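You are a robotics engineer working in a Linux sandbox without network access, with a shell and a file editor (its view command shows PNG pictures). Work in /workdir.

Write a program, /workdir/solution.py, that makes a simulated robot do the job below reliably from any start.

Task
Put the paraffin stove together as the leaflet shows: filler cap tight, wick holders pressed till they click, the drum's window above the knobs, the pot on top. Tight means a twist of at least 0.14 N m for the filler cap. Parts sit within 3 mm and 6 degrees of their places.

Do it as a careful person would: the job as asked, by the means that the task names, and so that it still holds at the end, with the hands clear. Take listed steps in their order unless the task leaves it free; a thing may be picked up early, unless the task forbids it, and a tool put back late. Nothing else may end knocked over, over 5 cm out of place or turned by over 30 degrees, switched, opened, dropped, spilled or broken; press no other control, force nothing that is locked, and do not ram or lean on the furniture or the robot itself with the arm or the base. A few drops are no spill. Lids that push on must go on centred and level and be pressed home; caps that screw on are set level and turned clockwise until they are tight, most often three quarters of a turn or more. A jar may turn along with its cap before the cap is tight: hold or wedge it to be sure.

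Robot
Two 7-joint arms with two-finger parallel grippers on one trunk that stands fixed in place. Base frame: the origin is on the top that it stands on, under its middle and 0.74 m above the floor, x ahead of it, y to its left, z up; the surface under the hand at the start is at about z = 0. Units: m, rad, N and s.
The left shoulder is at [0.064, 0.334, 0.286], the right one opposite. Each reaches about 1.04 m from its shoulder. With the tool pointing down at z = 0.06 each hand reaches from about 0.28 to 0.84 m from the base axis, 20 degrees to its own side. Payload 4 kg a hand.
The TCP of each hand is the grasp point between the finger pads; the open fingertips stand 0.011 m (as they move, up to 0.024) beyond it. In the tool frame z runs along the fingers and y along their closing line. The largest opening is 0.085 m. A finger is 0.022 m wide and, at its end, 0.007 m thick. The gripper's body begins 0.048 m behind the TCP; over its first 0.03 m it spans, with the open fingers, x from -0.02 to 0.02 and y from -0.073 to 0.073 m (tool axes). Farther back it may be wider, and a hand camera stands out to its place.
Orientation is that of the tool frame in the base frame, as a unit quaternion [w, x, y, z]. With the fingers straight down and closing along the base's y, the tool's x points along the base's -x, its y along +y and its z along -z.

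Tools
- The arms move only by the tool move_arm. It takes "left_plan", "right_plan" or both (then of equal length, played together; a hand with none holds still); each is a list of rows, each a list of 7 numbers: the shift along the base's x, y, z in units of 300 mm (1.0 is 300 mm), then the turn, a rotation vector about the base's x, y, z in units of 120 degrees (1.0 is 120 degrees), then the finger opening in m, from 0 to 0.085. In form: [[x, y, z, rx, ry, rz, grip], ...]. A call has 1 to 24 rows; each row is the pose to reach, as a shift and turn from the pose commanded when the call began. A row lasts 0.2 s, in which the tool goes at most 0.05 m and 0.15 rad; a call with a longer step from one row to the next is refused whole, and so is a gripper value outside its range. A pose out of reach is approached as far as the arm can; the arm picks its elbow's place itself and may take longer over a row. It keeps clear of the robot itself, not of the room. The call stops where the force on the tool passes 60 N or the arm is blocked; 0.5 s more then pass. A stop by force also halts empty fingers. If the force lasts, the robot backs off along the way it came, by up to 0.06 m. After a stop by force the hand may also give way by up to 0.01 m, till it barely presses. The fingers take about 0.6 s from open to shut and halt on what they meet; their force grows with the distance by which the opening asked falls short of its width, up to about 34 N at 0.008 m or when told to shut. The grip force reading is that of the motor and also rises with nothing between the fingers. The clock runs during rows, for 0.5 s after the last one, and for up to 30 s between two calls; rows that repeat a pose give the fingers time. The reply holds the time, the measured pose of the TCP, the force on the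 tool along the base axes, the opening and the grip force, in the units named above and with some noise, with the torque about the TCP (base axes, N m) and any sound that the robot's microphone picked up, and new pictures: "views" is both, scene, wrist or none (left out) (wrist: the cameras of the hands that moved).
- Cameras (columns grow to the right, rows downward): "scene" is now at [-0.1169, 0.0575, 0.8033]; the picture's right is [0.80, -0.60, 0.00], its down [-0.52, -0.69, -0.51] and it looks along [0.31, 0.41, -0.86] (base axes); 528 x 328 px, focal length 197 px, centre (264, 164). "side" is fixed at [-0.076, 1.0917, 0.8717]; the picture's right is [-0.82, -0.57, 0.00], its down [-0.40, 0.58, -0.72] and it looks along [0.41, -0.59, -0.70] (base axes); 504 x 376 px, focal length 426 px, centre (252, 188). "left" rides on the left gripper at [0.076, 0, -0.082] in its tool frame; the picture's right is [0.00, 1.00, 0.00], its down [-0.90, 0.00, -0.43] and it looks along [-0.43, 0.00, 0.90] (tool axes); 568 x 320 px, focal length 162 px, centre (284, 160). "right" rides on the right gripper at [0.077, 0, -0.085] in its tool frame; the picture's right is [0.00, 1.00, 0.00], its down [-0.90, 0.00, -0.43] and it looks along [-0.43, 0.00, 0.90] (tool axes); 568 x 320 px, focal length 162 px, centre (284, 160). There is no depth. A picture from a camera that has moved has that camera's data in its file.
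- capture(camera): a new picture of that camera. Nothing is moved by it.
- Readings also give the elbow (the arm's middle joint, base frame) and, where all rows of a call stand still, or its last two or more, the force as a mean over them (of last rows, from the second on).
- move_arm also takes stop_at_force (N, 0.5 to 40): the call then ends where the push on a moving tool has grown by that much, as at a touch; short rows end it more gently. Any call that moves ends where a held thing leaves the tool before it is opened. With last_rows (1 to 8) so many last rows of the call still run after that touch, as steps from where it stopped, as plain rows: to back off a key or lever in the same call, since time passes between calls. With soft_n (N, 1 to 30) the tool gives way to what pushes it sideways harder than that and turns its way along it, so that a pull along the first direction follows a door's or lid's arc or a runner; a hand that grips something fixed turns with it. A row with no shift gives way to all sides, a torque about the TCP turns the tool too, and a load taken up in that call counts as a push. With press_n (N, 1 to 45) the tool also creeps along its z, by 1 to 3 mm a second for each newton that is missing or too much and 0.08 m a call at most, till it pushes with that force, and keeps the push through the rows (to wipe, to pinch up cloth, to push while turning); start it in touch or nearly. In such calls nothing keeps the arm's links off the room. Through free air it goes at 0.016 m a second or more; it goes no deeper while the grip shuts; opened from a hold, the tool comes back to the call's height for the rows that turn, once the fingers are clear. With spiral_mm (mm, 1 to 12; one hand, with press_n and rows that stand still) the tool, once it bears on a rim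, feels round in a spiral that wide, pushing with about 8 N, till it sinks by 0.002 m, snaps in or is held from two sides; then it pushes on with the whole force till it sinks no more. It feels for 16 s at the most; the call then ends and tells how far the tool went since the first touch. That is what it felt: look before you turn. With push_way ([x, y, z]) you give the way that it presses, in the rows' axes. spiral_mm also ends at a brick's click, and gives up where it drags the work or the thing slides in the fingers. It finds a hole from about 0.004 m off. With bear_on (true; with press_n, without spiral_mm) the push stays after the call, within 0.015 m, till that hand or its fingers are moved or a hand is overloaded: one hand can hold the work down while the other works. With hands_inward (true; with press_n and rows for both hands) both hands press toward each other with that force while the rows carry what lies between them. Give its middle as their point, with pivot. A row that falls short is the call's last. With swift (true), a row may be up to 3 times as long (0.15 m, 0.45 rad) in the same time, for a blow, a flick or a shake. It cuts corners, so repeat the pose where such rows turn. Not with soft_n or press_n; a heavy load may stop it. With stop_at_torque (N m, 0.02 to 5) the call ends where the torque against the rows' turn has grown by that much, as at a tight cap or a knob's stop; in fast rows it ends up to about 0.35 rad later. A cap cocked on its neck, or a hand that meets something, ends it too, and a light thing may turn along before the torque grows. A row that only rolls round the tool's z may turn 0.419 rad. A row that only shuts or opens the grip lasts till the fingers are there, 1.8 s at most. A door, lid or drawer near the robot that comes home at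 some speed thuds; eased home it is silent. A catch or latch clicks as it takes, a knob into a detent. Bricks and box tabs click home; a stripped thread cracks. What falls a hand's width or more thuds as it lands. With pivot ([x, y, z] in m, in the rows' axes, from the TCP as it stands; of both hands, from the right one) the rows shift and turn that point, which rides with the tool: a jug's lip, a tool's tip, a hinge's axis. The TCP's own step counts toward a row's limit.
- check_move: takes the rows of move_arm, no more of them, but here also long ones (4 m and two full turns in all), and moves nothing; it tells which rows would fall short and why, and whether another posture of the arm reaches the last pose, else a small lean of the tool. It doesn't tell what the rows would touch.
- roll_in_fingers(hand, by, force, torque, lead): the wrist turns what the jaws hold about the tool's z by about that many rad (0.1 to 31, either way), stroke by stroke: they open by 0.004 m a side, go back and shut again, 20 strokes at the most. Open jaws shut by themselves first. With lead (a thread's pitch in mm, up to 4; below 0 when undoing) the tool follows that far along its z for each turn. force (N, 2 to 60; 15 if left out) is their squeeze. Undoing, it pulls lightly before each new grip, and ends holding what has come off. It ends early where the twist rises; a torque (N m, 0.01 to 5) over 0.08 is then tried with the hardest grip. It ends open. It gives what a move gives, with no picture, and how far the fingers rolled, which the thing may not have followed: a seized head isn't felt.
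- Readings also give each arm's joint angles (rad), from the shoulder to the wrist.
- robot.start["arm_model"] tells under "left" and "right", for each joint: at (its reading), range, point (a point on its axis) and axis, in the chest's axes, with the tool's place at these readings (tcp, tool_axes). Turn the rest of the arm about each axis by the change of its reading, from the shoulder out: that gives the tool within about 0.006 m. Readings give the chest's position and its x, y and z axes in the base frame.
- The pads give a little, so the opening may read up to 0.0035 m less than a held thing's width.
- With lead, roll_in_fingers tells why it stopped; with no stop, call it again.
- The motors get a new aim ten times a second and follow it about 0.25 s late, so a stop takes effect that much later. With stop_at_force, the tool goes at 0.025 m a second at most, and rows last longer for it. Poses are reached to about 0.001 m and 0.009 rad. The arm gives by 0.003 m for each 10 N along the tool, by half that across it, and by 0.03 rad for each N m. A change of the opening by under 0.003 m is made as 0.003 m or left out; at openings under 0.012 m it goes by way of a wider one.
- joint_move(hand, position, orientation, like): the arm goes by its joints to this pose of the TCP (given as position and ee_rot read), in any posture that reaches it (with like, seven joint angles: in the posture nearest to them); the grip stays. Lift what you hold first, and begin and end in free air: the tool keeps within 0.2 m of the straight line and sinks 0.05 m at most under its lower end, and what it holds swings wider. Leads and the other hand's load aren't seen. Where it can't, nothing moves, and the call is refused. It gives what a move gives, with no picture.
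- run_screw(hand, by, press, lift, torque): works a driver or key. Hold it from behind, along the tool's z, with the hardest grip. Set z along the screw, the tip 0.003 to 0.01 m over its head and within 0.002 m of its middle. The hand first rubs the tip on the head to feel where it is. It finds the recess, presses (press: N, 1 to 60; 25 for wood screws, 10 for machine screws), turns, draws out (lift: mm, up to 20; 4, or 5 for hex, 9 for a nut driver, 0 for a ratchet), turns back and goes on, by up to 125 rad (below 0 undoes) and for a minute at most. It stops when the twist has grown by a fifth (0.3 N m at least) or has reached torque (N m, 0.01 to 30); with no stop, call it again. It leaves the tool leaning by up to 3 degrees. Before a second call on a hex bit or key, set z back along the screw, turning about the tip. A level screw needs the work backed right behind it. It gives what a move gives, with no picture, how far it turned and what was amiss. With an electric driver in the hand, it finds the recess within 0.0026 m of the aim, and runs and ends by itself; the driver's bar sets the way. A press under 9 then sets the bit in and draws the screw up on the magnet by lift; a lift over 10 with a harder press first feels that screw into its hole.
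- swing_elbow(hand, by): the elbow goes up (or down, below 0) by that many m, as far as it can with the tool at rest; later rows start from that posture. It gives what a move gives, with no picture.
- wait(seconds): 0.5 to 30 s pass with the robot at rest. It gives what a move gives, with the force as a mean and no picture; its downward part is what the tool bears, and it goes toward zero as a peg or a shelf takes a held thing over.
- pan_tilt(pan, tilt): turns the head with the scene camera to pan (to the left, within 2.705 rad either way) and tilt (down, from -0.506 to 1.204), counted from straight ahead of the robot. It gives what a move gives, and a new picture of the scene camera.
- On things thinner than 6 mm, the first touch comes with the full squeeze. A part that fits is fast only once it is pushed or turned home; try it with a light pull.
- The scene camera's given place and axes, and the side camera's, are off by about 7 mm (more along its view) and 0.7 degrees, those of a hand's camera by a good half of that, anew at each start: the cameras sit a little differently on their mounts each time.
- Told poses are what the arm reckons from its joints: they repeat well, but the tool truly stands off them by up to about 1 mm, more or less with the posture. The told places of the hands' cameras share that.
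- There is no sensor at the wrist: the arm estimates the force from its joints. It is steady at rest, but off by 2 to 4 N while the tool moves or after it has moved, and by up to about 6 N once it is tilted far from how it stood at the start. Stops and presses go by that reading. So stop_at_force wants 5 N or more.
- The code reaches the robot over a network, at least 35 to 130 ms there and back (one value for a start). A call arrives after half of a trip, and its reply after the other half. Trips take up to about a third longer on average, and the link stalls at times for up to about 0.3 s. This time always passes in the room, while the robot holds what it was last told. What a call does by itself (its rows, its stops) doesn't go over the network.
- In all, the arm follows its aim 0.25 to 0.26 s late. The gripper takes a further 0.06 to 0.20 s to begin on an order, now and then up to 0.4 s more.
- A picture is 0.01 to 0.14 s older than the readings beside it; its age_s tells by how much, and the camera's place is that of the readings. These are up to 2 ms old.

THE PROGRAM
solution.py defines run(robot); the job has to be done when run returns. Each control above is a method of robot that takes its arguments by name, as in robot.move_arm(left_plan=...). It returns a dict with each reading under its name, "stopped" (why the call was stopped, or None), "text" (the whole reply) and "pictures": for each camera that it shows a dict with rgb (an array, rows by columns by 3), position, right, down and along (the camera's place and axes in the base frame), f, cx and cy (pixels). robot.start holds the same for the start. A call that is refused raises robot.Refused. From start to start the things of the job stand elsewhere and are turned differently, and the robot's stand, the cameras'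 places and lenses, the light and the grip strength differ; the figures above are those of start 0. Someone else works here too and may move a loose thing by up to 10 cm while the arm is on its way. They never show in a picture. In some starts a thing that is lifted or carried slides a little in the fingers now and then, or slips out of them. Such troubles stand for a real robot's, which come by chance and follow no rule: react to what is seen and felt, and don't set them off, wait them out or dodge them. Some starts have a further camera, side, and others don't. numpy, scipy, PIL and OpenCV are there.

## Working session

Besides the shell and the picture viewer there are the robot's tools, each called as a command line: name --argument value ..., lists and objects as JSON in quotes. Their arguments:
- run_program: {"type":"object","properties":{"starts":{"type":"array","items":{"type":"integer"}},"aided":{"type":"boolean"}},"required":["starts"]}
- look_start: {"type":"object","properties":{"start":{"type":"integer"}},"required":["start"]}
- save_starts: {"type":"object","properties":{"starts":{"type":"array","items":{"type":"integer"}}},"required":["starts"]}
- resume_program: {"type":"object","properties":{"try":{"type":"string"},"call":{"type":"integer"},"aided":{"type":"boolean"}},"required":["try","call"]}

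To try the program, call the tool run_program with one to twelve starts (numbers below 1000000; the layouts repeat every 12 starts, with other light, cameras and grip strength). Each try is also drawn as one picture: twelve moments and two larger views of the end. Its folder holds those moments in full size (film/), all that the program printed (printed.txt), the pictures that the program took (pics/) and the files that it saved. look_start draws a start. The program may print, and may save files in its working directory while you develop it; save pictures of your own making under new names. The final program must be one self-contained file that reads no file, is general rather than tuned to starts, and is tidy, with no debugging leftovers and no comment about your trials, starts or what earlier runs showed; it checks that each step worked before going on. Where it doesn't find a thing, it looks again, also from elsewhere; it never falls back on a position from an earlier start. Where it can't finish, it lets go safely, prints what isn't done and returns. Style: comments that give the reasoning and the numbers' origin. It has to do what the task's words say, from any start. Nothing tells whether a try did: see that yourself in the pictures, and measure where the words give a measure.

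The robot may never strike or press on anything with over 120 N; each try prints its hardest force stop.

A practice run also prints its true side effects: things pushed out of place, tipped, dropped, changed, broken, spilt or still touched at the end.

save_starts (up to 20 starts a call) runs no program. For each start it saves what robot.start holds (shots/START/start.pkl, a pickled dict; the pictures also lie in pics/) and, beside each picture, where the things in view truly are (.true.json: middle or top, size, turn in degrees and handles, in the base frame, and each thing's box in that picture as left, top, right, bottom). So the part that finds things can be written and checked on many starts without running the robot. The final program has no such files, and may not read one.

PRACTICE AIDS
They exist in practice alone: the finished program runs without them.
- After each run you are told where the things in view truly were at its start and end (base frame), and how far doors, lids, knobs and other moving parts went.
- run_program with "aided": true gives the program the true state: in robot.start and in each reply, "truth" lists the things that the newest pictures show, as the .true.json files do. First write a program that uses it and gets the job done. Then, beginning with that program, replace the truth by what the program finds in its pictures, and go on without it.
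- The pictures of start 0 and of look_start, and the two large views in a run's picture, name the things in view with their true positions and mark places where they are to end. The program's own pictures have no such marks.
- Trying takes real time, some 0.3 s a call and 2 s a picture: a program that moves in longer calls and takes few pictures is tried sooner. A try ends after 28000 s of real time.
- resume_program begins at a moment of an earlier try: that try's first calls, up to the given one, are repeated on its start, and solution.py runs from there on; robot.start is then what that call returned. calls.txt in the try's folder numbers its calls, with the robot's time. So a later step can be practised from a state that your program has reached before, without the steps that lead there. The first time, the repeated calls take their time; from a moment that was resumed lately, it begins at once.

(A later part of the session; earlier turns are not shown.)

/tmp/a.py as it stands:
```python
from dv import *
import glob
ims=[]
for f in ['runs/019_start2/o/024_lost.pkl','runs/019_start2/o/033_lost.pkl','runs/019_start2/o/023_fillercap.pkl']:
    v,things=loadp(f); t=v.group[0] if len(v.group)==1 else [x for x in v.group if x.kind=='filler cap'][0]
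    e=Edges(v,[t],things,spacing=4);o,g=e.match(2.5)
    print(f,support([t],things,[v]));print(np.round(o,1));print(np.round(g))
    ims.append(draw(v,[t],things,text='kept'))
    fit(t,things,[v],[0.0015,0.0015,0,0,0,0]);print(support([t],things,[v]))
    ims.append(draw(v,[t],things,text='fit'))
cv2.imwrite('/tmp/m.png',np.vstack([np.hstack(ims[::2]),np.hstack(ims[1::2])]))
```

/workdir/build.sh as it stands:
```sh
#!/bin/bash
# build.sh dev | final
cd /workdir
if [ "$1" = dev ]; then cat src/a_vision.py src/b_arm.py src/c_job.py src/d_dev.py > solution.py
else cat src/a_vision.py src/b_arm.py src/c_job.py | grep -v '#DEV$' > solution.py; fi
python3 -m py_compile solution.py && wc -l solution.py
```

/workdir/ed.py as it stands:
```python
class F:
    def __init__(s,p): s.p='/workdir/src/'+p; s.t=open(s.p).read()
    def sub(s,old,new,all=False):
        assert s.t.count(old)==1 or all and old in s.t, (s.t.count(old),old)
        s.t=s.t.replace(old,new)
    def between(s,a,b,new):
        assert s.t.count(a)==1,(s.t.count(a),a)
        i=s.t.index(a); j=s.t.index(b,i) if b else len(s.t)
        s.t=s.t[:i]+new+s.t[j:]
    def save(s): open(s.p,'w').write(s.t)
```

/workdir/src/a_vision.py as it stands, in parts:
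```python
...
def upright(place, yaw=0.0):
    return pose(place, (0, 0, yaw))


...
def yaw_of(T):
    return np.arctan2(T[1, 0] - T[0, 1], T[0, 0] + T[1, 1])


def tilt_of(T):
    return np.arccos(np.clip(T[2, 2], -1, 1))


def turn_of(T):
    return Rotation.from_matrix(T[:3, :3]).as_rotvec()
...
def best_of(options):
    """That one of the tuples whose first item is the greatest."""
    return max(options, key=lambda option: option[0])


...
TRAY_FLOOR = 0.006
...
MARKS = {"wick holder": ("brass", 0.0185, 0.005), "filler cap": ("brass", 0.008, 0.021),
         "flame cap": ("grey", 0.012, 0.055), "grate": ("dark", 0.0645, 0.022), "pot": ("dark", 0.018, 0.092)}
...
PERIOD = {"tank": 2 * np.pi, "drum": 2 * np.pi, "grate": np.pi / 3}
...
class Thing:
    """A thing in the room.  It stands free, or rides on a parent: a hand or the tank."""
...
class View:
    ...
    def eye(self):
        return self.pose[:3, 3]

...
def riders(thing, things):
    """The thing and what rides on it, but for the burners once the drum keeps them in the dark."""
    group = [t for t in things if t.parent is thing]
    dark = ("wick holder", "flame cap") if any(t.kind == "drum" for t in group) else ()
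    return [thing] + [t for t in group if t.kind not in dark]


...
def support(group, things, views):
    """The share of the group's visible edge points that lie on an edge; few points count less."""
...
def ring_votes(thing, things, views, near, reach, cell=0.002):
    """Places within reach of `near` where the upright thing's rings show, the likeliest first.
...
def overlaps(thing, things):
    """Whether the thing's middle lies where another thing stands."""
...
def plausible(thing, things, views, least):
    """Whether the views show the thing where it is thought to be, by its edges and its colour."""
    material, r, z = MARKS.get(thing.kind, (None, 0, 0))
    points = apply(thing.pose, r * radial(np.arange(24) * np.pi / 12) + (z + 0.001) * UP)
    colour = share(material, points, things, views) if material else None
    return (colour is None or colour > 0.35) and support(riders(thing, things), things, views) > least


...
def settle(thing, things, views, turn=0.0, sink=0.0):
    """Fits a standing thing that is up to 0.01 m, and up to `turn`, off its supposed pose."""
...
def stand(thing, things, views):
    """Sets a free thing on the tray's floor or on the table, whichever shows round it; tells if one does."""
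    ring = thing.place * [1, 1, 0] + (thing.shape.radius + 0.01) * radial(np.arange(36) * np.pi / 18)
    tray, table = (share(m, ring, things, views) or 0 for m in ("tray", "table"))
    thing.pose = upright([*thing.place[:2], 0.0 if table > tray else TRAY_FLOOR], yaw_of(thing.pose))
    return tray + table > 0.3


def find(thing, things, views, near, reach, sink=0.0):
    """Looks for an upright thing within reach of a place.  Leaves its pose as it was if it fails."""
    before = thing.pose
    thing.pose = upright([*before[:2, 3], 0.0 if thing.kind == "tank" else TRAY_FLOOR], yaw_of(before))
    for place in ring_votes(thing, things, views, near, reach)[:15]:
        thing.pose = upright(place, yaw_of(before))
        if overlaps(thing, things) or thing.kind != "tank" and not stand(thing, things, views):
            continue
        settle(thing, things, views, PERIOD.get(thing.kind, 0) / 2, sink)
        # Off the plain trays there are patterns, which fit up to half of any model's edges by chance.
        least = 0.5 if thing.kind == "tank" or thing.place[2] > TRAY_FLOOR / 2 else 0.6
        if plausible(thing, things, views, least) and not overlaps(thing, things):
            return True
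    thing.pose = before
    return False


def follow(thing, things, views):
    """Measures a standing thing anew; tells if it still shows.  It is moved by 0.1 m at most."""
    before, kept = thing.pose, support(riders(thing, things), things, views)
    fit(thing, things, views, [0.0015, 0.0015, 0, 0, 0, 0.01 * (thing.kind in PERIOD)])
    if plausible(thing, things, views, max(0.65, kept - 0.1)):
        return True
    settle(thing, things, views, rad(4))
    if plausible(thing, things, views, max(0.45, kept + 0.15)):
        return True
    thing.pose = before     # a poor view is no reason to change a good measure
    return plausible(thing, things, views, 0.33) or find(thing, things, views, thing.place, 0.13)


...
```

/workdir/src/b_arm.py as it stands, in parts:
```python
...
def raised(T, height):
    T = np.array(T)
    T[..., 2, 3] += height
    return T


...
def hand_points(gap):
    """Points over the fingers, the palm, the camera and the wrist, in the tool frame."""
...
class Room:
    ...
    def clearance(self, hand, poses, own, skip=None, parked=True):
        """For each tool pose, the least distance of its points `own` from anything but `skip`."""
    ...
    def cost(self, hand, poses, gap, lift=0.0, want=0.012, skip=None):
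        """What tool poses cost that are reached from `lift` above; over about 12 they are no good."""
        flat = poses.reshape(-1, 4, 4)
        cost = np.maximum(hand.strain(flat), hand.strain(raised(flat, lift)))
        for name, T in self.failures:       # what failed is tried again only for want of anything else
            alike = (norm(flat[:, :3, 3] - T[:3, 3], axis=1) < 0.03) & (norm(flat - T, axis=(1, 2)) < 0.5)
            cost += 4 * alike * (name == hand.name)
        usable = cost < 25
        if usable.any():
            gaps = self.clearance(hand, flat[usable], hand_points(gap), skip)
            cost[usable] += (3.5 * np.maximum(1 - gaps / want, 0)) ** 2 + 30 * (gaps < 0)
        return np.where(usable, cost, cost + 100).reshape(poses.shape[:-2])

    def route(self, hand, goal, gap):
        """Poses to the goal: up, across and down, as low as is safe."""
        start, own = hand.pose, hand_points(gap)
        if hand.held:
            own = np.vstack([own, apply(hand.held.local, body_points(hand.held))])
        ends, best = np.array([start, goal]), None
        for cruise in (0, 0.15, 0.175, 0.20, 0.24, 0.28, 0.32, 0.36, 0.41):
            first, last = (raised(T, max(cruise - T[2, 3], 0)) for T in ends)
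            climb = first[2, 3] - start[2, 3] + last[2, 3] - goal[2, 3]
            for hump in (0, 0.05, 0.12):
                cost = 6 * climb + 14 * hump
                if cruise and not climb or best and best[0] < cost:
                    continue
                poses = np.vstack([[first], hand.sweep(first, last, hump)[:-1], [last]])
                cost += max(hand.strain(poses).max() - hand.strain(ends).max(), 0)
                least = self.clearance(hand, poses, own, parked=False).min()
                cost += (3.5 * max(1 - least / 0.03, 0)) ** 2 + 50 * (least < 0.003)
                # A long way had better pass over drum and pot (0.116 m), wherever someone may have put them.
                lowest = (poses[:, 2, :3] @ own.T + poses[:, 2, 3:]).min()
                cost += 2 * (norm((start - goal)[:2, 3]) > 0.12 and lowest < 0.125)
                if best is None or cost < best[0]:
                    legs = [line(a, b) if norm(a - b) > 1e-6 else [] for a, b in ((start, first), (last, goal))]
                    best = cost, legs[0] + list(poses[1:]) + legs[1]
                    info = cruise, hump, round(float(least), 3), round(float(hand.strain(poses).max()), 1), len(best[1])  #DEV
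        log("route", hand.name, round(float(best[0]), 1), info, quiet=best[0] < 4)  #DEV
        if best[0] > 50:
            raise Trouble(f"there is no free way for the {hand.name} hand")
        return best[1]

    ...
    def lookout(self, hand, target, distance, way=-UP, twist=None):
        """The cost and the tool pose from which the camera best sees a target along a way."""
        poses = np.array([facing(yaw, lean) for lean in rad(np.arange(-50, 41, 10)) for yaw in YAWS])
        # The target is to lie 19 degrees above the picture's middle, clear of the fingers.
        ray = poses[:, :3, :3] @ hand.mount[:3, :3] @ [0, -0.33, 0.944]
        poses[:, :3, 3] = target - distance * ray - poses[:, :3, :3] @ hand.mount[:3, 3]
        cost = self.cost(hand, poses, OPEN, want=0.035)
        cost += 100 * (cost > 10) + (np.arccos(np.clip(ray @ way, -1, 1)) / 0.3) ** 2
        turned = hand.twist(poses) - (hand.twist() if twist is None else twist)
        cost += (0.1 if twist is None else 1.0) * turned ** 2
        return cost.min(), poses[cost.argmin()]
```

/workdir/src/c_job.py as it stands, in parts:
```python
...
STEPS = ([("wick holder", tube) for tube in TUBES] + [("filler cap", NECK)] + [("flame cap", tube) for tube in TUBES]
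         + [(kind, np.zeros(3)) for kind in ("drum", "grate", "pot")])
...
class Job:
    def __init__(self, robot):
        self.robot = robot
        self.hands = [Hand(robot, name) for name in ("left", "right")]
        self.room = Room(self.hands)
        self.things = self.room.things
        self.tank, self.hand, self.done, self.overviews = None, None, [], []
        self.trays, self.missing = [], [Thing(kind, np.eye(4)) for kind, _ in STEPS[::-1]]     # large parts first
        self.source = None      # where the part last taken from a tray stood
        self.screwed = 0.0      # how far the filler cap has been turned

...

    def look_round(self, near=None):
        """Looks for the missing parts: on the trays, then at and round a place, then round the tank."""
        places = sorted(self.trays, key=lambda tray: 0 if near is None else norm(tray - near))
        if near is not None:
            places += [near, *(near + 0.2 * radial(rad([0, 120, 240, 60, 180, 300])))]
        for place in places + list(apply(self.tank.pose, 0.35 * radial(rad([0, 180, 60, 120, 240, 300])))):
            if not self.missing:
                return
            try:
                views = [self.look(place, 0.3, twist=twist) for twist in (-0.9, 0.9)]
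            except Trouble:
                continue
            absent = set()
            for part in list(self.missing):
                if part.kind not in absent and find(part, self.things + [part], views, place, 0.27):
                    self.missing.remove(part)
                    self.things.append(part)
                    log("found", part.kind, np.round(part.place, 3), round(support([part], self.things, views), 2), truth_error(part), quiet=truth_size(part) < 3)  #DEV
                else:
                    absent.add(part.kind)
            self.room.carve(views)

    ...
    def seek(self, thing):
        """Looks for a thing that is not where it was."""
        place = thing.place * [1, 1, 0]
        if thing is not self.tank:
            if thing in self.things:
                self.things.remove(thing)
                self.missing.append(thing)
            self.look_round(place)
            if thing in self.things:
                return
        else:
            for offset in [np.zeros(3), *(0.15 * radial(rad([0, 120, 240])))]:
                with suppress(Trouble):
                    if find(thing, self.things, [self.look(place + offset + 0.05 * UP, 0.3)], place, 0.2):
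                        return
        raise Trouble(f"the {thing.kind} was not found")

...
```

View /tmp/m.png

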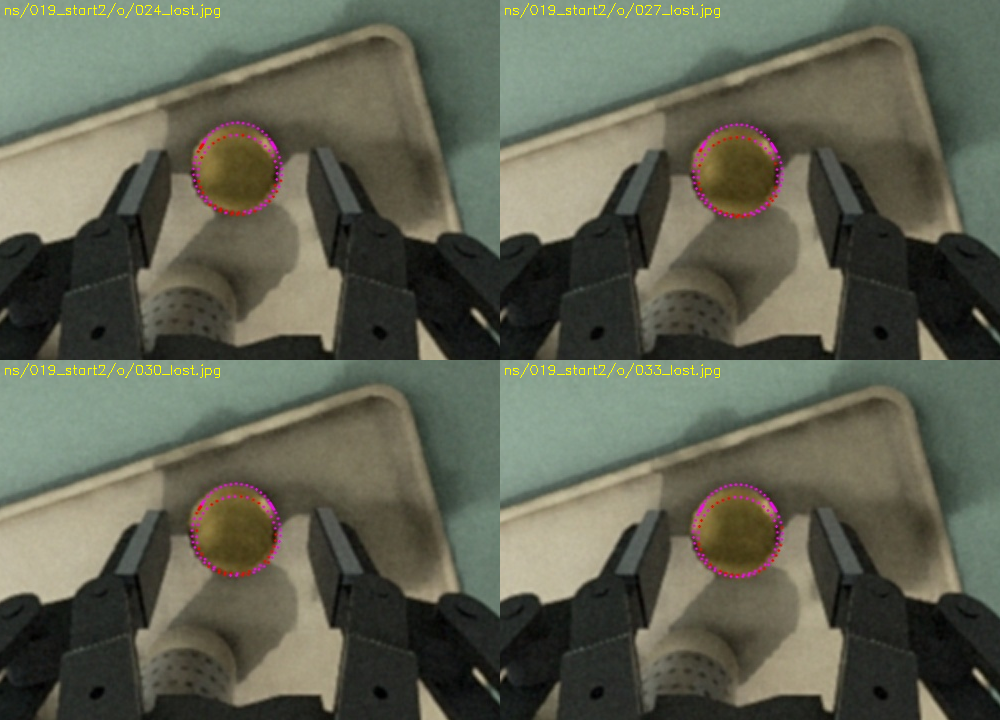

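```bash
cd /workdir && cp /tmp/a.py t_a.py && python3 t_a.py
```

```text
runs/019_start2/o/024_lost.pkl 0.2903225806451613
[ 0.5  2.7  2.6 -0.  -0.3 -0.4 -0.3  1.1  0.9 -1.7  0.9  1.3  0.7  0.8  1.6  1.6 -1.6 -1.5 -0.9 -0.1 -0.4 -2.4 -1.1 -0.1  0.4 -1.2 -0.3 -0.4  1.   0.8  1.4  1.8  0.7 -2.5  1.1 -1.8 -2.4  1.6 -1.7
 -2.2 -1.7 -0.2  1.5  1.6  1.7  1.9  2.1  2.1 -0.1  0.   0.   0.   0.   0.1  1.2  1.3  0.9  0.9  1.3  0.7  0.7  0.6  0.2  0.6 -0.8 -0.9 -0.6 -0.6 -1.  -1.4 -0.9 -1.3  1.3 -0.2 -2.2  1.3  1. ]
[20. 47. 53. 26. 36. 28. 15.  9. 11. 19. 17. 38. 47. 69. 56.  7. 23. 52. 35.  7.  6.  5.  5. 13. 11. 10.  7.  2. 41. 42.  8.  6.  4.  7.  4.  7.  7.  5.  6.  4.  5.  4.  9.  8.  6.  6.  6.  6.  5.
  6.  7.  8. 10. 12. 34. 27. 28. 29. 23.  9. 10.  8.  7.  8.  9. 10. 20. 24. 26. 32. 28.  8.  4.  4.  1. 14. 36.]
0.432258064516129
runs/019_start2/o/033_lost.pkl 0.18064516129032257
[ 0.8 -1.6  0.5  2.5  0.  -0.   2.3  2.  -1.1 -1.7 -1.4  1.4  1.   1.   1.7  0.1 -1.5 -1.7 -1.  -1.4 -0.1 -1.3 -0.6 -0.1  0.1 -2.2  0.4  0.5 -2.7  0.8  1.5  1.2 -3.   1.1 -2.1  1.3 -1.7 -1.2 -2.7
  1.1 -1.8 -1.3  1.4  1.5  2.   2.1  2.2  2.2 -0.9 -0.8 -0.7 -0.6 -0.5 -0.3  1.2  1.5  1.2  1.3  1.6  1.3  1.1  1.4  1.5  1.6  0.1 -1.6 -0.4 -0.4 -0.8 -1.1 -0.8 -1.2 -2.2 -2.4 -1.6 -1.3  1.1]
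[13.  2.  8. 45. 21. 20.  9. 10. 13. 18. 24. 38. 54. 77. 60.  8. 27. 51. 31. 10.  4.  9. 12. 15. 15. 11.  6. 21.  3. 33.  8.  4.  0.  5.  6.  5.  6.  7.  5.  4.  6.  6.  7.  6.  5.  6.  6.  6.  6.
  6.  6.  5.  4.  4. 32. 29. 29. 27. 18. 12. 12.  9.  7.  8.  9. 12. 20. 21. 28. 38. 29. 10.  5.  5.  8.  0. 33.]
0.3935483870967742
runs/019_start2/o/023_fillercap.pkl 0.5462184873949579
[-0.2 -0.3 -0.4 -0.5 -0.9 -0.9 -0.8 -1.2  1.   0.9  1.4  1.8  2.2 -0.6 -1.   0.1  0.4 -0.2  2.7  1.7  0.6  0.3  0.   2.2  2.  -1.7 -1.5  0.6 -0.4 -1.1 -0.2  0.2  2.6  2.7 -2.7 -2.5 -2.4 -0.1 -0.2
 -0.3 -0.2 -0.4  0.4  0.4  0.5  0.5  0.3  0.   0.2  0.   0.  -0.4 -0.7 -0.5 -0.2  1.3  2.1 -1.6 -1.7 -1.6]
[20. 40. 51. 53. 55. 49. 43. 30. 42. 37. 26. 16. 47. 36.  3. 17.  6.  4. 19. 14. 28. 63. 32.  7.  7. 10. 12.  6.  6. 12. 16. 16.  5.  5. 11. 11. 11. 16. 17. 18. 18. 19. 15. 25. 26. 22. 15. 16. 16.
 13. 12. 22. 24. 22. 18.  5.  8. 15. 30. 14.]
0.5546218487394958
```

View /tmp/m.png

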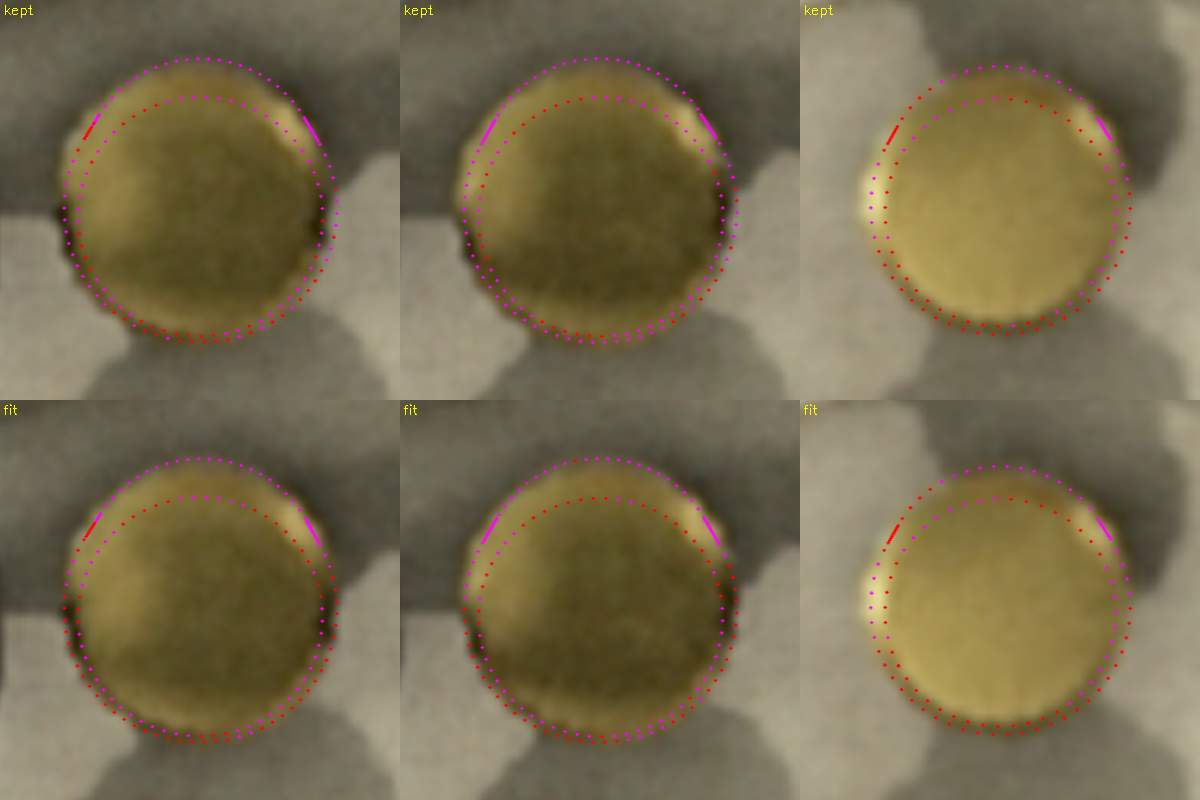

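```bash
cd /workdir && cat > /tmp/e.py <<'E'
from ed import F
f=F('a_vision.py')
f.between('def find(thing','def follow(thing','''def find(thing, things, views, near, reach, sink=0.0):
    """Looks for an upright thing within reach of a place.  Leaves its pose as it was if it fails."""
    before = thing.pose
    options = [(0.0, before)]
    thing.pose = upright([*before[:2, 3], 0.0 if thing.kind == "tank" else TRAY_FLOOR], yaw_of(before))
    for place in ring_votes(thing, things, views, near, reach)[:15]:
        thing.pose = upright(place, yaw_of(before))
        if overlaps(thing, things) or thing.kind != "tank" and not stand(thing, things, views):
            continue
        settle(thing, things, views, PERIOD.get(thing.kind, 0) / 2, sink)
        # Off the plain trays there are patterns, which fit up to half of any model's edges by chance.
        least = 0.5 if thing.kind == "tank" or thing.place[2] > TRAY_FLOOR / 2 else 0.6
        if plausible(thing, things, views, least) and not overlaps(thing, things):
            options.append((support(riders(thing, things), things, views), thing.pose))
            if options[-1][0] > 0.65:       # one small part's model fits up to 0.55 of another's edges
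                break
    thing.pose = best_of(options)[1]
    return len(options) > 1


''')
f.sub('''    return plausible(thing, things, views, 0.33) or find(thing, things, views, thing.place, 0.13)
''','''    # In the hand's shadow few edges show; if it is found nowhere else, its colour has to do.
    return (plausible(thing, things, views, 0.33) or find(thing, things, views, thing.place, 0.13)
            or thing.kind in MARKS and plausible(thing, things, views, 0.15))
''')
f.sub('''def tilt_of(T):
    return np.arccos(np.clip(T[2, 2], -1, 1))


''','')
f.save()
f=F('b_arm.py')
f.sub('''            gaps = self.clearance(hand, flat[usable], hand_points(gap), skip)
''','''            gaps = np.min([self.clearance(hand, raised(flat[usable], z), hand_points(gap), skip) for z in {0, lift}], 0)
''')
f.sub('''        ends, best = np.array([start, goal]), None
''','''        ends, best = np.array([start, goal]), None
        # Where the hand stands close to something already, it only must not get closer.
        needed = min(0.003, self.clearance(hand, ends[:1], own, parked=False)[0] - 0.002)
''')
f.sub('50 * (least < 0.003)','50 * (least < needed)')
f.sub('cost += 100 * (cost > 10) +','cost += 100 * (cost > 8) +')
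f.save()
f=F('c_job.py')
f.sub('''        self.trays, self.missing = [], [Thing(kind, np.eye(4)) for kind, _ in STEPS[::-1]]     # large parts first
''','''        self.trays, self.missing = [], [Thing(kind, np.eye(4)) for kind, _ in STEPS]
''')
f.sub('''            for part in list(self.missing):
''','''            # Wide parts first: a small model may fit a piece of a larger part, but not the other way round.
            for part in sorted(self.missing, key=lambda part: -part.shape.radius):
''')
f.sub('''            if thing in self.things:
                self.things.remove(thing)
                self.missing.append(thing)
            self.look_round(place)
            if thing in self.things:
                return
''','''            smaller = [t for t in self.things if t.parent is None and t.shape.radius < thing.shape.radius < 0.03]
            for doubted in ([thing], smaller):      # it may have been taken for a smaller part
                self.missing += [t for t in self.things if t in doubted]
                self.things[:] = [t for t in self.things if t not in doubted]
                self.look_round(place, thing)
                if thing in self.things:
                    return
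''')
f.sub('''    def look_round(self, near=None):
        """Looks for the missing parts: on the trays, then at and round a place, then round the tank."""
''','''    def look_round(self, near=None, wanted=None):
        """Looks for the missing parts till all, or the wanted one, are found.

        It looks on the trays, then at and round a place, then round the tank.
        """
''')
f.sub('''            if not self.missing:
                return
''','''            if not self.missing or wanted in self.things:
                return
''')
f.save()
E
cp /tmp/e.py t_e.py && python3 t_e.py && grep -n "tilt_of" src/*.py; ./build.sh dev && python3 t_plan.py
```

```text
1681 solution.py
0 [[0.33, 0.4]] [20, 41] l2/10 l2/10 l6/20 l0/0 [l4 0 120] l0/0 l0/0 l1/10 l0/0 l4/0 l0/0 11s
1 [[0.3, 0.44]] [20, 37] l2/10 l2/10 l6/20 l0/10 [l4 10 120] l0/0 l0/0 l1/10 l0/0 l4/0 l0/0 11s
2 [[0.27, -0.06]] [37, 20] l2/10 l3/10 l3/10 l2/20 [l4 0 120] l0/0 l0/0 l1/10 l0/0 r6/0 r0/0 14s
3 [[0.35, 0.47]] [20, 37] l2/10 l2/10 l4/10 l0/0 [l4 0 120] l0/0 l0/0 l0/0 l0/0 l4/0 l0/0 11s
4 [[0.49, 0.01]] [38, 41] l2/10 l2/10 r4/10 r1/10 [r4 0 120] r0/0 r0/0 r0/0 r7/30 l10/20 l0/10 14s
5 [[0.31, 0.43]] [20, 37] l2/10 l2/10 l4/0 l0/0 [l4 0 120] l0/0 l0/0 l0/0 l0/0 l4/0 l0/0 11s
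6 [[0.29, 0.46]] [20, 37] l2/10 l2/10 l6/20 l0/0 [l4 0 120] l0/0 l0/0 l0/0 l0/0 l4/0 l0/0 12s
7 [[0.29, -0.04]] [37, 20] l2/10 l3/10 l3/10 l2/20 [l4 0 120] l0/0 l0/0 l1/10 l0/0 r6/0 r0/0 15s
8 [[0.35, 0.43]] [20, 37] l2/10 l2/10 l5/20 l0/0 [l4 0 120] l0/0 l0/0 l0/0 l0/0 l4/0 l0/0 11s
9 [[0.32, 0.43]] [20, 37] l2/10 l2/10 l6/20 l0/0 [l4 0 120] l0/0 l0/0 l0/0 l0/0 l4/0 l0/0 12s
10 [[0.25, 0.43], [0.58, 0.27]] [20, 37] l2/10 l2/10 l7/20 l1/20 [l6 20 90] l0/0 l1/10 l1/10 l0/0 l4/0 l0/0 10s
11 [[0.3, 0.09]] [37, 37] l2/10 l5/10 l2/10 l1/10 [l4 0 120] l0/0 l1/10 l0/0 l0/0 l5/10 l0/0 13s
```

run_program --starts '[4,7,11,12,13,14,15,16]' --aided true

```text
start 4: the program ran to its end; ended at 661 s after 388 calls; force stops 0; side effects: none; picture: runs/020_start4/film.png
truly, at the start (base frame, m): stove tank middle [0.51, 0.004, 0.039], turned 169.0 degrees; flame cap middle [0.294, 0.035, 0.034], turned -179.0 degrees; flame cap middle [0.224, 0.034, 0.034], turned -179.0 degrees; flame cap middle [0.155, 0.032, 0.034], turned -179.0 degrees; stove drum middle [0.884, -0.12, 0.061], turned -143.0 degrees; pot grate middle [0.814, 0.038, 0.017], turned 167.0 degrees; stone dizi pot middle [0.185, -0.067, 0.06], turned -179.0 degrees; wick holder middle [0.293, 0.11, 0.024], turned -179.0 degrees; wick holder middle [0.223, 0.108, 0.024], turned -179.0 degrees; wick holder middle [0.153, 0.107, 0.024], turned -179.0 degrees; filler cap middle [0.096, 0.071, 0.017], turned -179.0 degrees; stove leaflet middle [0.41, -0.328, 0.133], turned -180.0 degrees; right stove tray middle [0.202, -0.022, 0.007], turned -179.0 degrees
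truly, at the end (base frame, m): stove tank middle [0.51, 0.004, 0.039], turned 169.0 degrees; flame cap middle [0.534, -0.046, 0.083], turned 151.0 degrees; flame cap middle [0.576, 0.003, 0.083], turned 151.0 degrees; flame cap middle [0.513, 0.015, 0.083], turned 141.0 degrees; stove drum middle [0.542, -0.008, 0.105], turned 169.0 degrees; pot grate middle [0.542, -0.009, 0.162], turned 169.0 degrees; stone dizi pot middle [0.541, -0.009, 0.227], turned -139.0 degrees; wick holder middle [0.534, -0.046, 0.068], turned -160.0 degrees; wick holder middle [0.576, 0.003, 0.068], turned 163.0 degrees; wick holder middle [0.513, 0.015, 0.068], turned -170.0 degrees; filler cap middle [0.417, 0.014, 0.073], turned -29.0 degrees
Trying again: the drum's window is not seen.
The stove is together.

start 7: the program ran to its end; ended at 198 s after 98 calls; force stops 0; side effects: none; picture: runs/020_start7/film.png
truly, at the start (base frame, m): stove tank middle [0.242, 0.008, 0.039], turned -63.0 degrees; flame cap middle [0.269, -0.23, 0.034], turned -94.0 degrees; flame cap middle [0.264, -0.3, 0.034], turned -94.0 degrees; flame cap middle [0.259, -0.369, 0.034], turned -94.0 degrees; stove drum middle [0.351, 0.409, 0.061], turned -36.0 degrees; pot grate middle [0.221, 0.295, 0.017], turned -86.0 degrees; stone dizi pot middle [0.361, -0.349, 0.06], turned -94.0 degrees; wick holder middle [0.194, -0.225, 0.024], turned -94.0 degrees; wick holder middle [0.189, -0.294, 0.024], turned -94.0 degrees; wick holder middle [0.184, -0.364, 0.024], turned -94.0 degrees; filler cap middle [0.215, -0.424, 0.017], turned -94.0 degrees; stove leaflet middle [0.624, -0.072, 0.133], turned -90.0 degrees; right stove tray middle [0.317, -0.327, 0.007], turned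 -94.0 degrees; yellow t-shirt middle [0.151, -0.609, 0.033], its own corners (two of the hem, then the upper outer ends) [[0.087, -0.604, 0.001], [0.125, -0.614, 0.001], [0.176, -0.702, 0.001], [0.101, -0.53, 0.001]], the middle of its top edge [0.248, -0.625, 0.002], 22% lying open
truly, at the end (base frame, m): stove tank middle [0.242, 0.008, 0.039], turned -63.0 degrees; flame cap middle [0.269, -0.23, 0.034], turned -94.0 degrees; flame cap middle [0.264, -0.3, 0.034], turned -94.0 degrees; flame cap middle [0.259, -0.369, 0.034], turned -94.0 degrees; stove drum middle [0.351, 0.409, 0.061], turned -36.0 degrees; pot grate middle [0.221, 0.295, 0.017], turned -86.0 degrees; stone dizi pot middle [0.361, -0.349, 0.06], turned -94.0 degrees; wick holder middle [0.267, 0.058, 0.068], turned -97.0 degrees; wick holder middle [0.189, -0.294, 0.024], turned -94.0 degrees; wick holder middle [0.184, -0.364, 0.024], turned -94.0 degrees; filler cap middle [0.215, -0.424, 0.017], turned -94.0 degrees; yellow t-shirt middle [0.151, -0.609, 0.033], its own corners (two of the hem, then the upper outer ends) [[0.087, -0.604, 0.001], [0.125, -0.614, 0.001], [0.176, -0.702, 0.001], [0.101, -0.53, 0.001]], the middle of its top edge [0.248, -0.625, 0.002], 22% lying open
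Trying again: there is no free way for the left hand.
Trying again: there is no free way for the left hand.
Trying again: there is no free way for the left hand.
Trying again: there is no free way for the left hand.
Trying again: there is no free way for the left hand.
Trying again: there is no free way for the left hand.
Stopped: the wick holder could not be put in place. Not done: wick holder, wick holder, filler cap, flame cap, flame cap, flame cap, drum, grate, pot

start 11: the program ran to its end; ended at 577 s after 340 calls; force stops 0; side effects: none; picture: runs/020_start11/film.png
truly, at the start (base frame, m): stove tank middle [0.261, 0.121, 0.039], turned -82.0 degrees; flame cap middle [0.264, -0.136, 0.034], turned -96.0 degrees; flame cap middle [0.257, -0.205, 0.034], turned -96.0 degrees; flame cap middle [0.25, -0.274, 0.034], turned -96.0 degrees; stove drum middle [0.412, 0.484, 0.061], turned -46.0 degrees; pot grate middle [0.265, 0.395, 0.017], turned -96.0 degrees; stone dizi pot middle [0.352, -0.256, 0.06], turned -96.0 degrees; wick holder middle [0.189, -0.128, 0.024], turned -96.0 degrees; wick holder middle [0.182, -0.198, 0.024], turned -96.0 degrees; wick holder middle [0.175, -0.267, 0.024], turned -96.0 degrees; filler cap middle [0.205, -0.328, 0.017], turned -96.0 degrees; stove leaflet middle [0.614, 0.05, 0.133], turned -90.0 degrees; right stove tray middle [0.309, -0.233, 0.007], turned -96.0 degrees
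truly, at the end (base frame, m): stove tank middle [0.261, 0.12, 0.039], turned -82.0 degrees; flame cap middle [0.25, 0.119, 0.083], turned -78.0 degrees; flame cap middle [0.241, 0.183, 0.083], turned -64.0 degrees; flame cap middle [0.299, 0.159, 0.083], turned -59.0 degrees; stove drum middle [0.263, 0.153, 0.105], turned -84.0 degrees; pot grate middle [0.263, 0.153, 0.162], turned -142.0 degrees; stone dizi pot middle [0.262, 0.153, 0.227], turned -79.0 degrees; wick holder middle [0.3, 0.159, 0.068], turned -49.0 degrees; wick holder middle [0.241, 0.183, 0.068], turned -109.0 degrees; wick holder middle [0.25, 0.12, 0.068], turned 176.0 degrees; filler cap middle [0.281, 0.029, 0.073], turned 111.0 degrees; yellow t-shirt middle [0.151, -0.509, 0.033], its own corners (two of the hem, then the upper outer ends) [[0.087, -0.504, 0.001], [0.125, -0.514, 0.001], [0.176, -0.602, 0.001], [0.101, -0.43, 0.001]], the middle of its top edge [0.248, -0.525, 0.002], 22% lying open; folded red t-shirt middle [0.101, -0.89, 0.01], turned -91.0 degrees
Trying again: the wick holder slipped out of the fingers.
The stove is together.

start 12: the program ran to its end; ended at 697 s after 437 calls; force stops 0; side effects: none; picture: runs/020_start12/film.png
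truly, at the start (base frame, m): stove tank middle [0.342, 0.464, 0.039], turned -102.0 degrees; flame cap middle [0.311, 0.225, 0.034], turned -93.0 degrees; flame cap middle [0.307, 0.156, 0.034], turned -93.0 degrees; flame cap middle [0.303, 0.086, 0.034], turned -93.0 degrees; stove drum middle [0.426, 0.844, 0.061], turned -38.0 degrees; pot grate middle [0.291, 0.737, 0.017], turned -88.0 degrees; stone dizi pot middle [0.405, 0.108, 0.06], turned -93.0 degrees; wick holder middle [0.236, 0.229, 0.024], turned -93.0 degrees; wick holder middle [0.232, 0.16, 0.024], turned -93.0 degrees; wick holder middle [0.229, 0.09, 0.024], turned -93.0 degrees; filler cap middle [0.26, 0.031, 0.017], turned -93.0 degrees; stove leaflet middle [0.662, 0.355, 0.133], turned -89.0 degrees; right stove tray middle [0.361, 0.129, 0.007], turned -93.0 degrees; yellow t-shirt middle [0.201, -0.159, 0.033], its own corners (two of the hem, then the upper outer ends) [[0.137, -0.154, 0.001], [0.175, -0.164, 0.001], [0.226, -0.252, 0.001], [0.151, -0.08, 0.001]], the middle of its top edge [0.298, -0.175, 0.002], 22% lying open; left stove tray middle [0.38, 0.79, 0.007], turned -88.0 degrees
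truly, at the end (base frame, m): stove tank middle [0.344, 0.459, 0.039], turned -103.0 degrees; flame cap middle [0.333, 0.464, 0.083], turned -47.0 degrees; flame cap middle [0.349, 0.524, 0.083], turned -22.0 degrees; flame cap middle [0.395, 0.482, 0.083], turned -26.0 degrees; stove drum middle [0.356, 0.477, 0.112], turned -106.0 degrees; pot grate middle [0.293, 0.736, 0.017], turned -100.0 degrees; stone dizi pot middle [0.405, 0.108, 0.06], turned -93.0 degrees; wick holder middle [0.334, 0.463, 0.068], turned -59.0 degrees; wick holder middle [0.395, 0.481, 0.068], turned -54.0 degrees; wick holder middle [0.348, 0.525, 0.068], turned -16.0 degrees; filler cap middle [0.33, 0.367, 0.073], turned 153.0 degrees; left stove tray middle [0.38, 0.791, 0.007], turned -88.0 degrees; folded red t-shirt middle [0.151, -0.54, 0.01], turned -91.0 degrees
Trying again: the left hand did not get where it was sent.
Trying again: the tank is not where it was.
Trying again: the grate could not be brought over its seat.
Trying again: the tank is not where it was.
Trying again: the tank is not where it was.
Trying again: the tank is not where it was.
Stopped: the grate could not be put in place. Not done: grate, pot

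start 13: the program ran to its end; ended at 102 s after 52 calls; force stops 0; side effects: none; picture: runs/020_start13/film.png
truly, at the start (base frame, m): stove tank middle [0.307, 0.464, 0.039], turned -95.0 degrees; flame cap middle [0.301, 0.219, 0.034], turned -89.0 degrees; flame cap middle [0.302, 0.149, 0.034], turned -89.0 degrees; flame cap middle [0.303, 0.079, 0.034], turned -89.0 degrees; stove drum middle [0.392, 0.842, 0.061], turned -33.0 degrees; pot grate middle [0.268, 0.723, 0.017], turned -83.0 degrees; stone dizi pot middle [0.403, 0.108, 0.06], turned -89.0 degrees; wick holder middle [0.226, 0.218, 0.024], turned -89.0 degrees; wick holder middle [0.227, 0.148, 0.024], turned -89.0 degrees; wick holder middle [0.228, 0.078, 0.024], turned -89.0 degrees; filler cap middle [0.264, 0.021, 0.017], turned -89.0 degrees; right stove tray middle [0.358, 0.126, 0.007], turned -89.0 degrees; yellow t-shirt middle [0.201, -0.159, 0.033], its own corners (two of the hem, then the upper outer ends) [[0.137, -0.154, 0.001], [0.175, -0.164, 0.001], [0.226, -0.252, 0.001], [0.151, -0.08, 0.001]], the middle of its top edge [0.298, -0.175, 0.002], 22% lying open; stove leaflet middle [0.66, 0.4, 0.133], turned -91.0 degrees; left stove tray middle [0.351, 0.785, 0.007], turned -83.0 degrees
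truly, at the end (base frame, m): stove tank middle [0.307, 0.464, 0.039], turned -95.0 degrees; flame cap middle [0.301, 0.219, 0.034], turned -89.0 degrees; flame cap middle [0.302, 0.149, 0.034], turned -89.0 degrees; flame cap middle [0.303, 0.079, 0.034], turned -89.0 degrees; stove drum middle [0.392, 0.842, 0.061], turned -33.0 degrees; pot grate middle [0.268, 0.723, 0.017], turned -83.0 degrees; stone dizi pot middle [0.403, 0.108, 0.06], turned -89.0 degrees; wick holder middle [0.226, 0.218, 0.024], turned -89.0 degrees; wick holder middle [0.227, 0.148, 0.024], turned -89.0 degrees; wick holder middle [0.228, 0.078, 0.024], turned -89.0 degrees; filler cap middle [0.264, 0.021, 0.017], turned -89.0 degrees; left stove tray middle [0.351, 0.785, 0.007], turned -83.0 degrees; folded red t-shirt middle [0.151, -0.54, 0.01], turned -91.0 degrees
At a teal patch: the tank does not show clearly, or does not stand still
Stopped: the tank was not found. Not done: wick holder, wick holder, wick holder, filler cap, flame cap, flame cap, flame cap, drum, grate, pot

start 14: the program ran to its end; ended at 159 s after 81 calls; force stops 0; side effects: none; picture: runs/020_start14/film.png
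truly, at the start (base frame, m): stove tank middle [0.266, 0.004, 0.039], turned -106.0 degrees; flame cap middle [0.273, -0.226, 0.034], turned -92.0 degrees; flame cap middle [0.27, -0.295, 0.034], turned -92.0 degrees; flame cap middle [0.268, -0.365, 0.034], turned -92.0 degrees; stove drum middle [0.378, 0.405, 0.061], turned -44.0 degrees; pot grate middle [0.232, 0.313, 0.017], turned -94.0 degrees; stone dizi pot middle [0.369, -0.341, 0.06], turned -92.0 degrees; wick holder middle [0.198, -0.223, 0.024], turned -92.0 degrees; wick holder middle [0.196, -0.293, 0.024], turned -92.0 degrees; wick holder middle [0.193, -0.362, 0.024], turned -92.0 degrees; filler cap middle [0.226, -0.421, 0.017], turned -92.0 degrees; stove leaflet middle [0.629, -0.036, 0.133], turned -90.0 degrees; right stove tray middle [0.325, -0.32, 0.007], turned -92.0 degrees; yellow t-shirt middle [0.152, -0.609, 0.033], its own corners (two of the hem, then the upper outer ends) [[0.087, -0.604, 0.001], [0.125, -0.613, 0.001], [0.176, -0.702, 0.001], [0.102, -0.53, 0.001]], the middle of its top edge [0.248, -0.625, 0.002], 22% lying open
truly, at the end (base frame, m): stove tank middle [0.178, 0.037, 0.039], turned -109.0 degrees; flame cap middle [0.273, -0.226, 0.034], turned -92.0 degrees; flame cap middle [0.27, -0.295, 0.034], turned -92.0 degrees; flame cap middle [0.268, -0.365, 0.034], turned -92.0 degrees; stove drum middle [0.378, 0.405, 0.061], turned -44.0 degrees; pot grate middle [0.232, 0.313, 0.017], turned -94.0 degrees; stone dizi pot middle [0.369, -0.341, 0.06], turned -92.0 degrees; wick holder middle [0.198, -0.223, 0.024], turned -92.0 degrees; wick holder middle [0.196, -0.293, 0.024], turned -92.0 degrees; wick holder middle [0.193, -0.362, 0.024], turned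 -92.0 degrees; filler cap middle [0.226, -0.421, 0.017], turned -92.0 degrees; yellow t-shirt middle [0.152, -0.609, 0.033], its own corners (two of the hem, then the upper outer ends) [[0.087, -0.604, 0.001], [0.125, -0.613, 0.001], [0.176, -0.702, 0.001], [0.102, -0.53, 0.001]], the middle of its top edge [0.248, -0.625, 0.002], 22% lying open
At a teal patch: the tank does not show clearly, or does not stand still
At a teal patch: the tank does not show clearly, or does not stand still
At a teal patch: the hand can't get to where it would see
Stopped: the tank was not found. Not done: wick holder, wick holder, wick holder, filler cap, flame cap, flame cap, flame cap, drum, grate, pot

start 15: the program ran to its end; ended at 599 s after 349 calls; force stops 0; side effects: none; picture: runs/020_start15/film.png
truly, at the start (base frame, m): stove tank middle [0.351, 0.467, 0.039], turned -80.0 degrees; flame cap middle [0.318, 0.224, 0.034], turned -94.0 degrees; flame cap middle [0.314, 0.154, 0.034], turned -94.0 degrees; flame cap middle [0.309, 0.085, 0.034], turned -94.0 degrees; stove drum middle [0.427, 0.841, 0.061], turned -45.0 degrees; pot grate middle [0.28, 0.751, 0.017], turned -95.0 degrees; stone dizi pot middle [0.411, 0.106, 0.06], turned -94.0 degrees; wick holder middle [0.243, 0.229, 0.024], turned -94.0 degrees; wick holder middle [0.239, 0.159, 0.024], turned -94.0 degrees; wick holder middle [0.234, 0.089, 0.024], turned -94.0 degrees; filler cap middle [0.266, 0.03, 0.017], turned -94.0 degrees; stove leaflet middle [0.679, 0.406, 0.133], turned -92.0 degrees; right stove tray middle [0.367, 0.128, 0.007], turned -94.0 degrees; left stove tray middle [0.374, 0.794, 0.007], turned -95.0 degrees; yellow t-shirt middle [0.201,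 -0.159, 0.033], its own corners (two of the hem, then the upper outer ends) [[0.137, -0.154, 0.001], [0.175, -0.164, 0.001], [0.226, -0.252, 0.001], [0.151, -0.08, 0.001]], the middle of its top edge [0.298, -0.175, 0.002], 22% lying open
truly, at the end (base frame, m): stove tank middle [0.35, 0.467, 0.039], turned -80.0 degrees; flame cap middle [0.328, 0.529, 0.083], turned -29.0 degrees; flame cap middle [0.339, 0.466, 0.083], turned -36.0 degrees; flame cap middle [0.388, 0.507, 0.083], turned -24.0 degrees; stove drum middle [0.352, 0.501, 0.105], turned -81.0 degrees; pot grate middle [0.353, 0.501, 0.162], turned -140.0 degrees; stone dizi pot middle [0.352, 0.501, 0.227], turned -23.0 degrees; wick holder middle [0.339, 0.466, 0.068], turned 177.0 degrees; wick holder middle [0.388, 0.507, 0.068], turned -36.0 degrees; wick holder middle [0.328, 0.529, 0.068], turned 22.0 degrees; filler cap middle [0.373, 0.376, 0.073], turned 155.0 degrees; left stove tray middle [0.374, 0.794, 0.007], turned -95.0 degrees; folded red t-shirt middle [0.151, -0.54, 0.01], turned -91.0 degrees
Trying again: the pot slipped out of the fingers.
The stove is together.

start 16: the program ran to its end; ended at 595 s after 341 calls; force stops 0; side effects: none; picture: runs/020_start16/film.png
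truly, at the start (base frame, m): stove tank middle [0.51, 0.004, 0.039], turned 169.0 degrees; flame cap middle [0.294, 0.035, 0.034], turned -179.0 degrees; flame cap middle [0.224, 0.034, 0.034], turned -179.0 degrees; flame cap middle [0.155, 0.032, 0.034], turned -179.0 degrees; stove drum middle [0.884, -0.12, 0.061], turned -143.0 degrees; pot grate middle [0.814, 0.038, 0.017], turned 167.0 degrees; stone dizi pot middle [0.185, -0.067, 0.06], turned -179.0 degrees; wick holder middle [0.293, 0.11, 0.024], turned -179.0 degrees; wick holder middle [0.223, 0.108, 0.024], turned -179.0 degrees; wick holder middle [0.153, 0.107, 0.024], turned -179.0 degrees; filler cap middle [0.096, 0.071, 0.017], turned -179.0 degrees; stove leaflet middle [0.41, -0.328, 0.133], turned -180.0 degrees; right stove tray middle [0.202, -0.022, 0.007], turned -179.0 degrees
truly, at the end (base frame, m): stove tank middle [0.51, 0.004, 0.039], turned 169.0 degrees; flame cap middle [0.534, -0.045, 0.083], turned 150.0 degrees; flame cap middle [0.575, 0.003, 0.083], turned 151.0 degrees; flame cap middle [0.514, 0.015, 0.083], turned 131.0 degrees; stove drum middle [0.542, -0.009, 0.105], turned 169.0 degrees; pot grate middle [0.542, -0.01, 0.162], turned 169.0 degrees; stone dizi pot middle [0.541, -0.01, 0.227], turned -140.0 degrees; wick holder middle [0.534, -0.046, 0.068], turned -150.0 degrees; wick holder middle [0.576, 0.003, 0.068], turned 161.0 degrees; wick holder middle [0.513, 0.015, 0.068], turned -169.0 degrees; filler cap middle [0.417, 0.014, 0.073], turned -29.0 degrees
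The stove is together.
```

```bash
cd /workdir && for s in 13 14; do echo "=== $s"; grep -E "calibrate|look|route|UNW|CHECK" runs/020_start$s/log.txt | sed -E 's/ +/ /g' | grep -v "route" | cut -c1-150 | head -42; done; echo == 7; sed -n '/c69 mount/,/c75/p' runs/020_start7/log.txt | sed -E 's/ +/ /g' | cut -c1-170
```

```text
=== 13
~ 20.9 c7 look [0.315 0.44 0.058] 0.3 0.1
~ 24.5 c9 calibrate 1 0.14 [ 0. -0.0013 0.0046 0.0005 -0.0012 -0.0003 0.3189 0.4941 -1.6549]
~ 24.5 c9 look [0.317 0.469 0.058] 0.28 0.2
~ 28.4 c11 calibrate 2 0.16 [-0.0023 0.0006 0.0053 0.0014 -0.0022 -0.0007 0.3164 0.4961 -1.6546]
~ 28.4 c11 look [0.314 0.471 0.058] 0.17 0.2
~ 30.8 c13 calibrate 3 0.23 [-0.0024 0.002 0.0066 0.0075 -0.0023 0.0002 0.3164 0.4961 -1.6541]
~ 30.8 c13 look [0.314 0.471 0.058] 0.17 0.2
 39.0 c16 calibrate: tank not found
~ 39.0 c16 look [0.314 0.471 0.058] 0.28 0.2
 41.5 c18 calibrate: tank not found
~ 41.5 c18 look [0.314 0.471 0.058] 0.3 0.1
 46.4 c21 calibrate: tank not found
~ 46.4 c21 look [0.314 0.471 0.058] 0.28 0.2
 51.0 c24 calibrate: tank not found
~ 51.0 c24 look [0.314 0.471 0.058] 0.17 0.2
 54.3 c27 calibrate: tank not found
~ 54.3 c27 look [0.314 0.471 0.058] 0.17 0.2
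 62.8 c31 calibrate: tank not found
~ 62.8 c31 look [0.314 0.471 0.058] 0.28 0.2
 65.2 c33 calibrate: tank not found
~ 65.2 c33 look [0.314 0.471 0.058] 0.3 0.1
 70.5 c36 calibrate: tank not found
~ 70.5 c36 look [0.314 0.471 0.058] 0.28 0.2
 74.9 c38 UNWIND [-1.6 -0.1 -1.4 2.1 0. 1. -1.4] [-0. -0. 0. 2.1 0.2 1.1 -1.7]
 78.9 c41 calibrate: tank not found
~ 78.9 c41 look [0.314 0.471 0.058] 0.17 0.2
 78.9 c41 UNWIND [-1.6 -0.1 -1.4 2.1 0.1 1. -1.4] [-0. -0. 0. 2.1 0.2 1.1 -1.6]
 86.0 c45 calibrate: tank not found
~ 86.0 c45 look [0.314 0.471 0.058] 0.17 0.2
 93.0 c48 calibrate: tank not found
~ 93.0 c48 look [0.314 0.471 0.058] 0.28 0.2
 97.5 c51 calibrate: tank not found
=== 14
~ 19.2 c6 look [ 0.265 -0.06 0.058] 0.3 0.1
~ 24.8 c8 calibrate 1 0.23 [ 0. -0.0021 0.0078 -0.0071 0.0011 0.0003 0.2848 0.0413 -1.8615]
~ 24.8 c8 look [0.278 0.017 0.058] 0.28 0.2
 29.0 c10 calibrate 2 34.16 [ 0.151 -0.2612 -0.0672 -0.5685 -0.5858 -0.1297 0.2963 0.1634 3.5718]
~ 29.0 c10 calibrate 1 0.31 [-0. -0.0028 0.0102 -0.004 -0.0001 -0. 0.3834 0.104 -3.2248]
~ 29.0 c10 look [0.359 0.106 0.058] 0.17 0.2
 33.1 c13 calibrate: tank not found
~ 33.1 c13 look [0.359 0.106 0.058] 0.17 0.2
 42.3 c17 calibrate: tank not found
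~ 42.3 c17 look [0.359 0.106 0.058] 0.28 0.2
 44.7 c19 calibrate: tank not found
~ 44.7 c19 look [0.359 0.106 0.058] 0.3 0.1
 48.6 c21 calibrate: tank not found
~ 48.6 c21 look [0.359 0.106 0.058] 0.28 0.2
 52.4 c23 calibrate: tank not found
~ 52.4 c23 look [0.359 0.106 0.058] 0.17 0.2
 54.5 c25 calibrate: tank not found
~ 54.5 c25 look [0.359 0.106 0.058] 0.17 0.2
 64.4 c30 calibrate: tank not found
~ 64.4 c30 look [0.359 0.106 0.058] 0.28 0.2
 66.6 c32 calibrate: tank not found
~ 66.6 c32 look [0.359 0.106 0.058] 0.3 0.1
 70.5 c34 calibrate: tank not found
~ 70.5 c34 look [0.359 0.106 0.058] 0.28 0.2
 74.2 c36 calibrate: tank not found
~ 74.2 c36 look [0.359 0.106 0.058] 0.17 0.2
 76.3 c38 calibrate: tank not found
~ 76.3 c38 look [0.359 0.106 0.058] 0.17 0.2
 84.8 c42 calibrate: tank not found
~ 84.8 c42 look [0.359 0.106 0.058] 0.28 0.2
 88.1 c45 calibrate: tank not found
~ 88.1 c45 look [ 0.595 -0.18 0.058] 0.3 0.1
 93.7 c47 calibrate: tank not found
~ 93.7 c47 look [ 0.595 -0.18 0.058] 0.28 0.3
 96.7 c49 calibrate: tank not found
~ 96.7 c49 look [ 0.595 -0.18 0.058] 0.17 4.4
 100.3 c51 calibrate: tank not found
 100.3 c51 look [ 0.595 -0.18 0.058] 0.17 18.0
 103.9 c53 calibrate: tank not found
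~ 103.9 c53 look [ 0.595 -0.18 0.058] 0.28 2.0
 111.2 c56 calibrate: tank not found
~ 111.2 c56 look [ 0.595 -0.18 0.058] 0.3 0.1
== 7
 142.2 c69 mount [ 0.0795 0.0016 -0.0864] 0.89
 142.2 c69 route left 64.8 (0, 0, -0.001, 0.1, 14)
~ 142.2 c70 pic o/008_trouble
 142.2 c70 TROUBLE there is no free way for the left hand T[-1.2 0.5 0. ]
~ 142.2 c70 look [ 0.35 -0.31 0. ] 0.3 0.1
~ 142.2 c70 route left 0.0 (0, 0, 0.07, 0.1, 11)
~ 146.7 c71 move l [ 0.365 -0.228 0.2 ] err [ 0.4 -1. -0.3] F [1.1, 0.5, 0.4] gap 0.0851 q [ 0.9 0.8 -0.2 1.1 0. 1.2 0.7] dq 0.17 
~ 146.7 c72 look [ 0.35 -0.31 0. ] 0.3 0.1
~ 146.7 c72 route left 0.0 (0, 0, 0.069, 0.0, 13)
~ 150.2 c73 move l [ 0.277 -0.268 0.2 ] err [-0.5 0.5 -0.2] F [2.5, -0.4, 0.1] gap 0.0851 q [ 1.4 0.8 0.2 1.1 -0.1 1.2 -0.7] dq 0.24 
~ 150.2 c74 found wick holder [ 0.189 -0.294 0.006] 0.8 T[-0.2 -0.1 0. ]
~ 150.2 c74 plan wick holder left 3.3 lean -10 twist [0.4 1. ]
~ 150.2 c74 plan wick holder right 18.8 lean 20 twist [0. 0.8]
~ 150.2 c74 plan wick holder left 3.3 lean 10
 150.2 c74 route left 62.3 (0, 0, -0.0, 0.0, 7)
~ 150.2 c75 pic o/009_trouble
```

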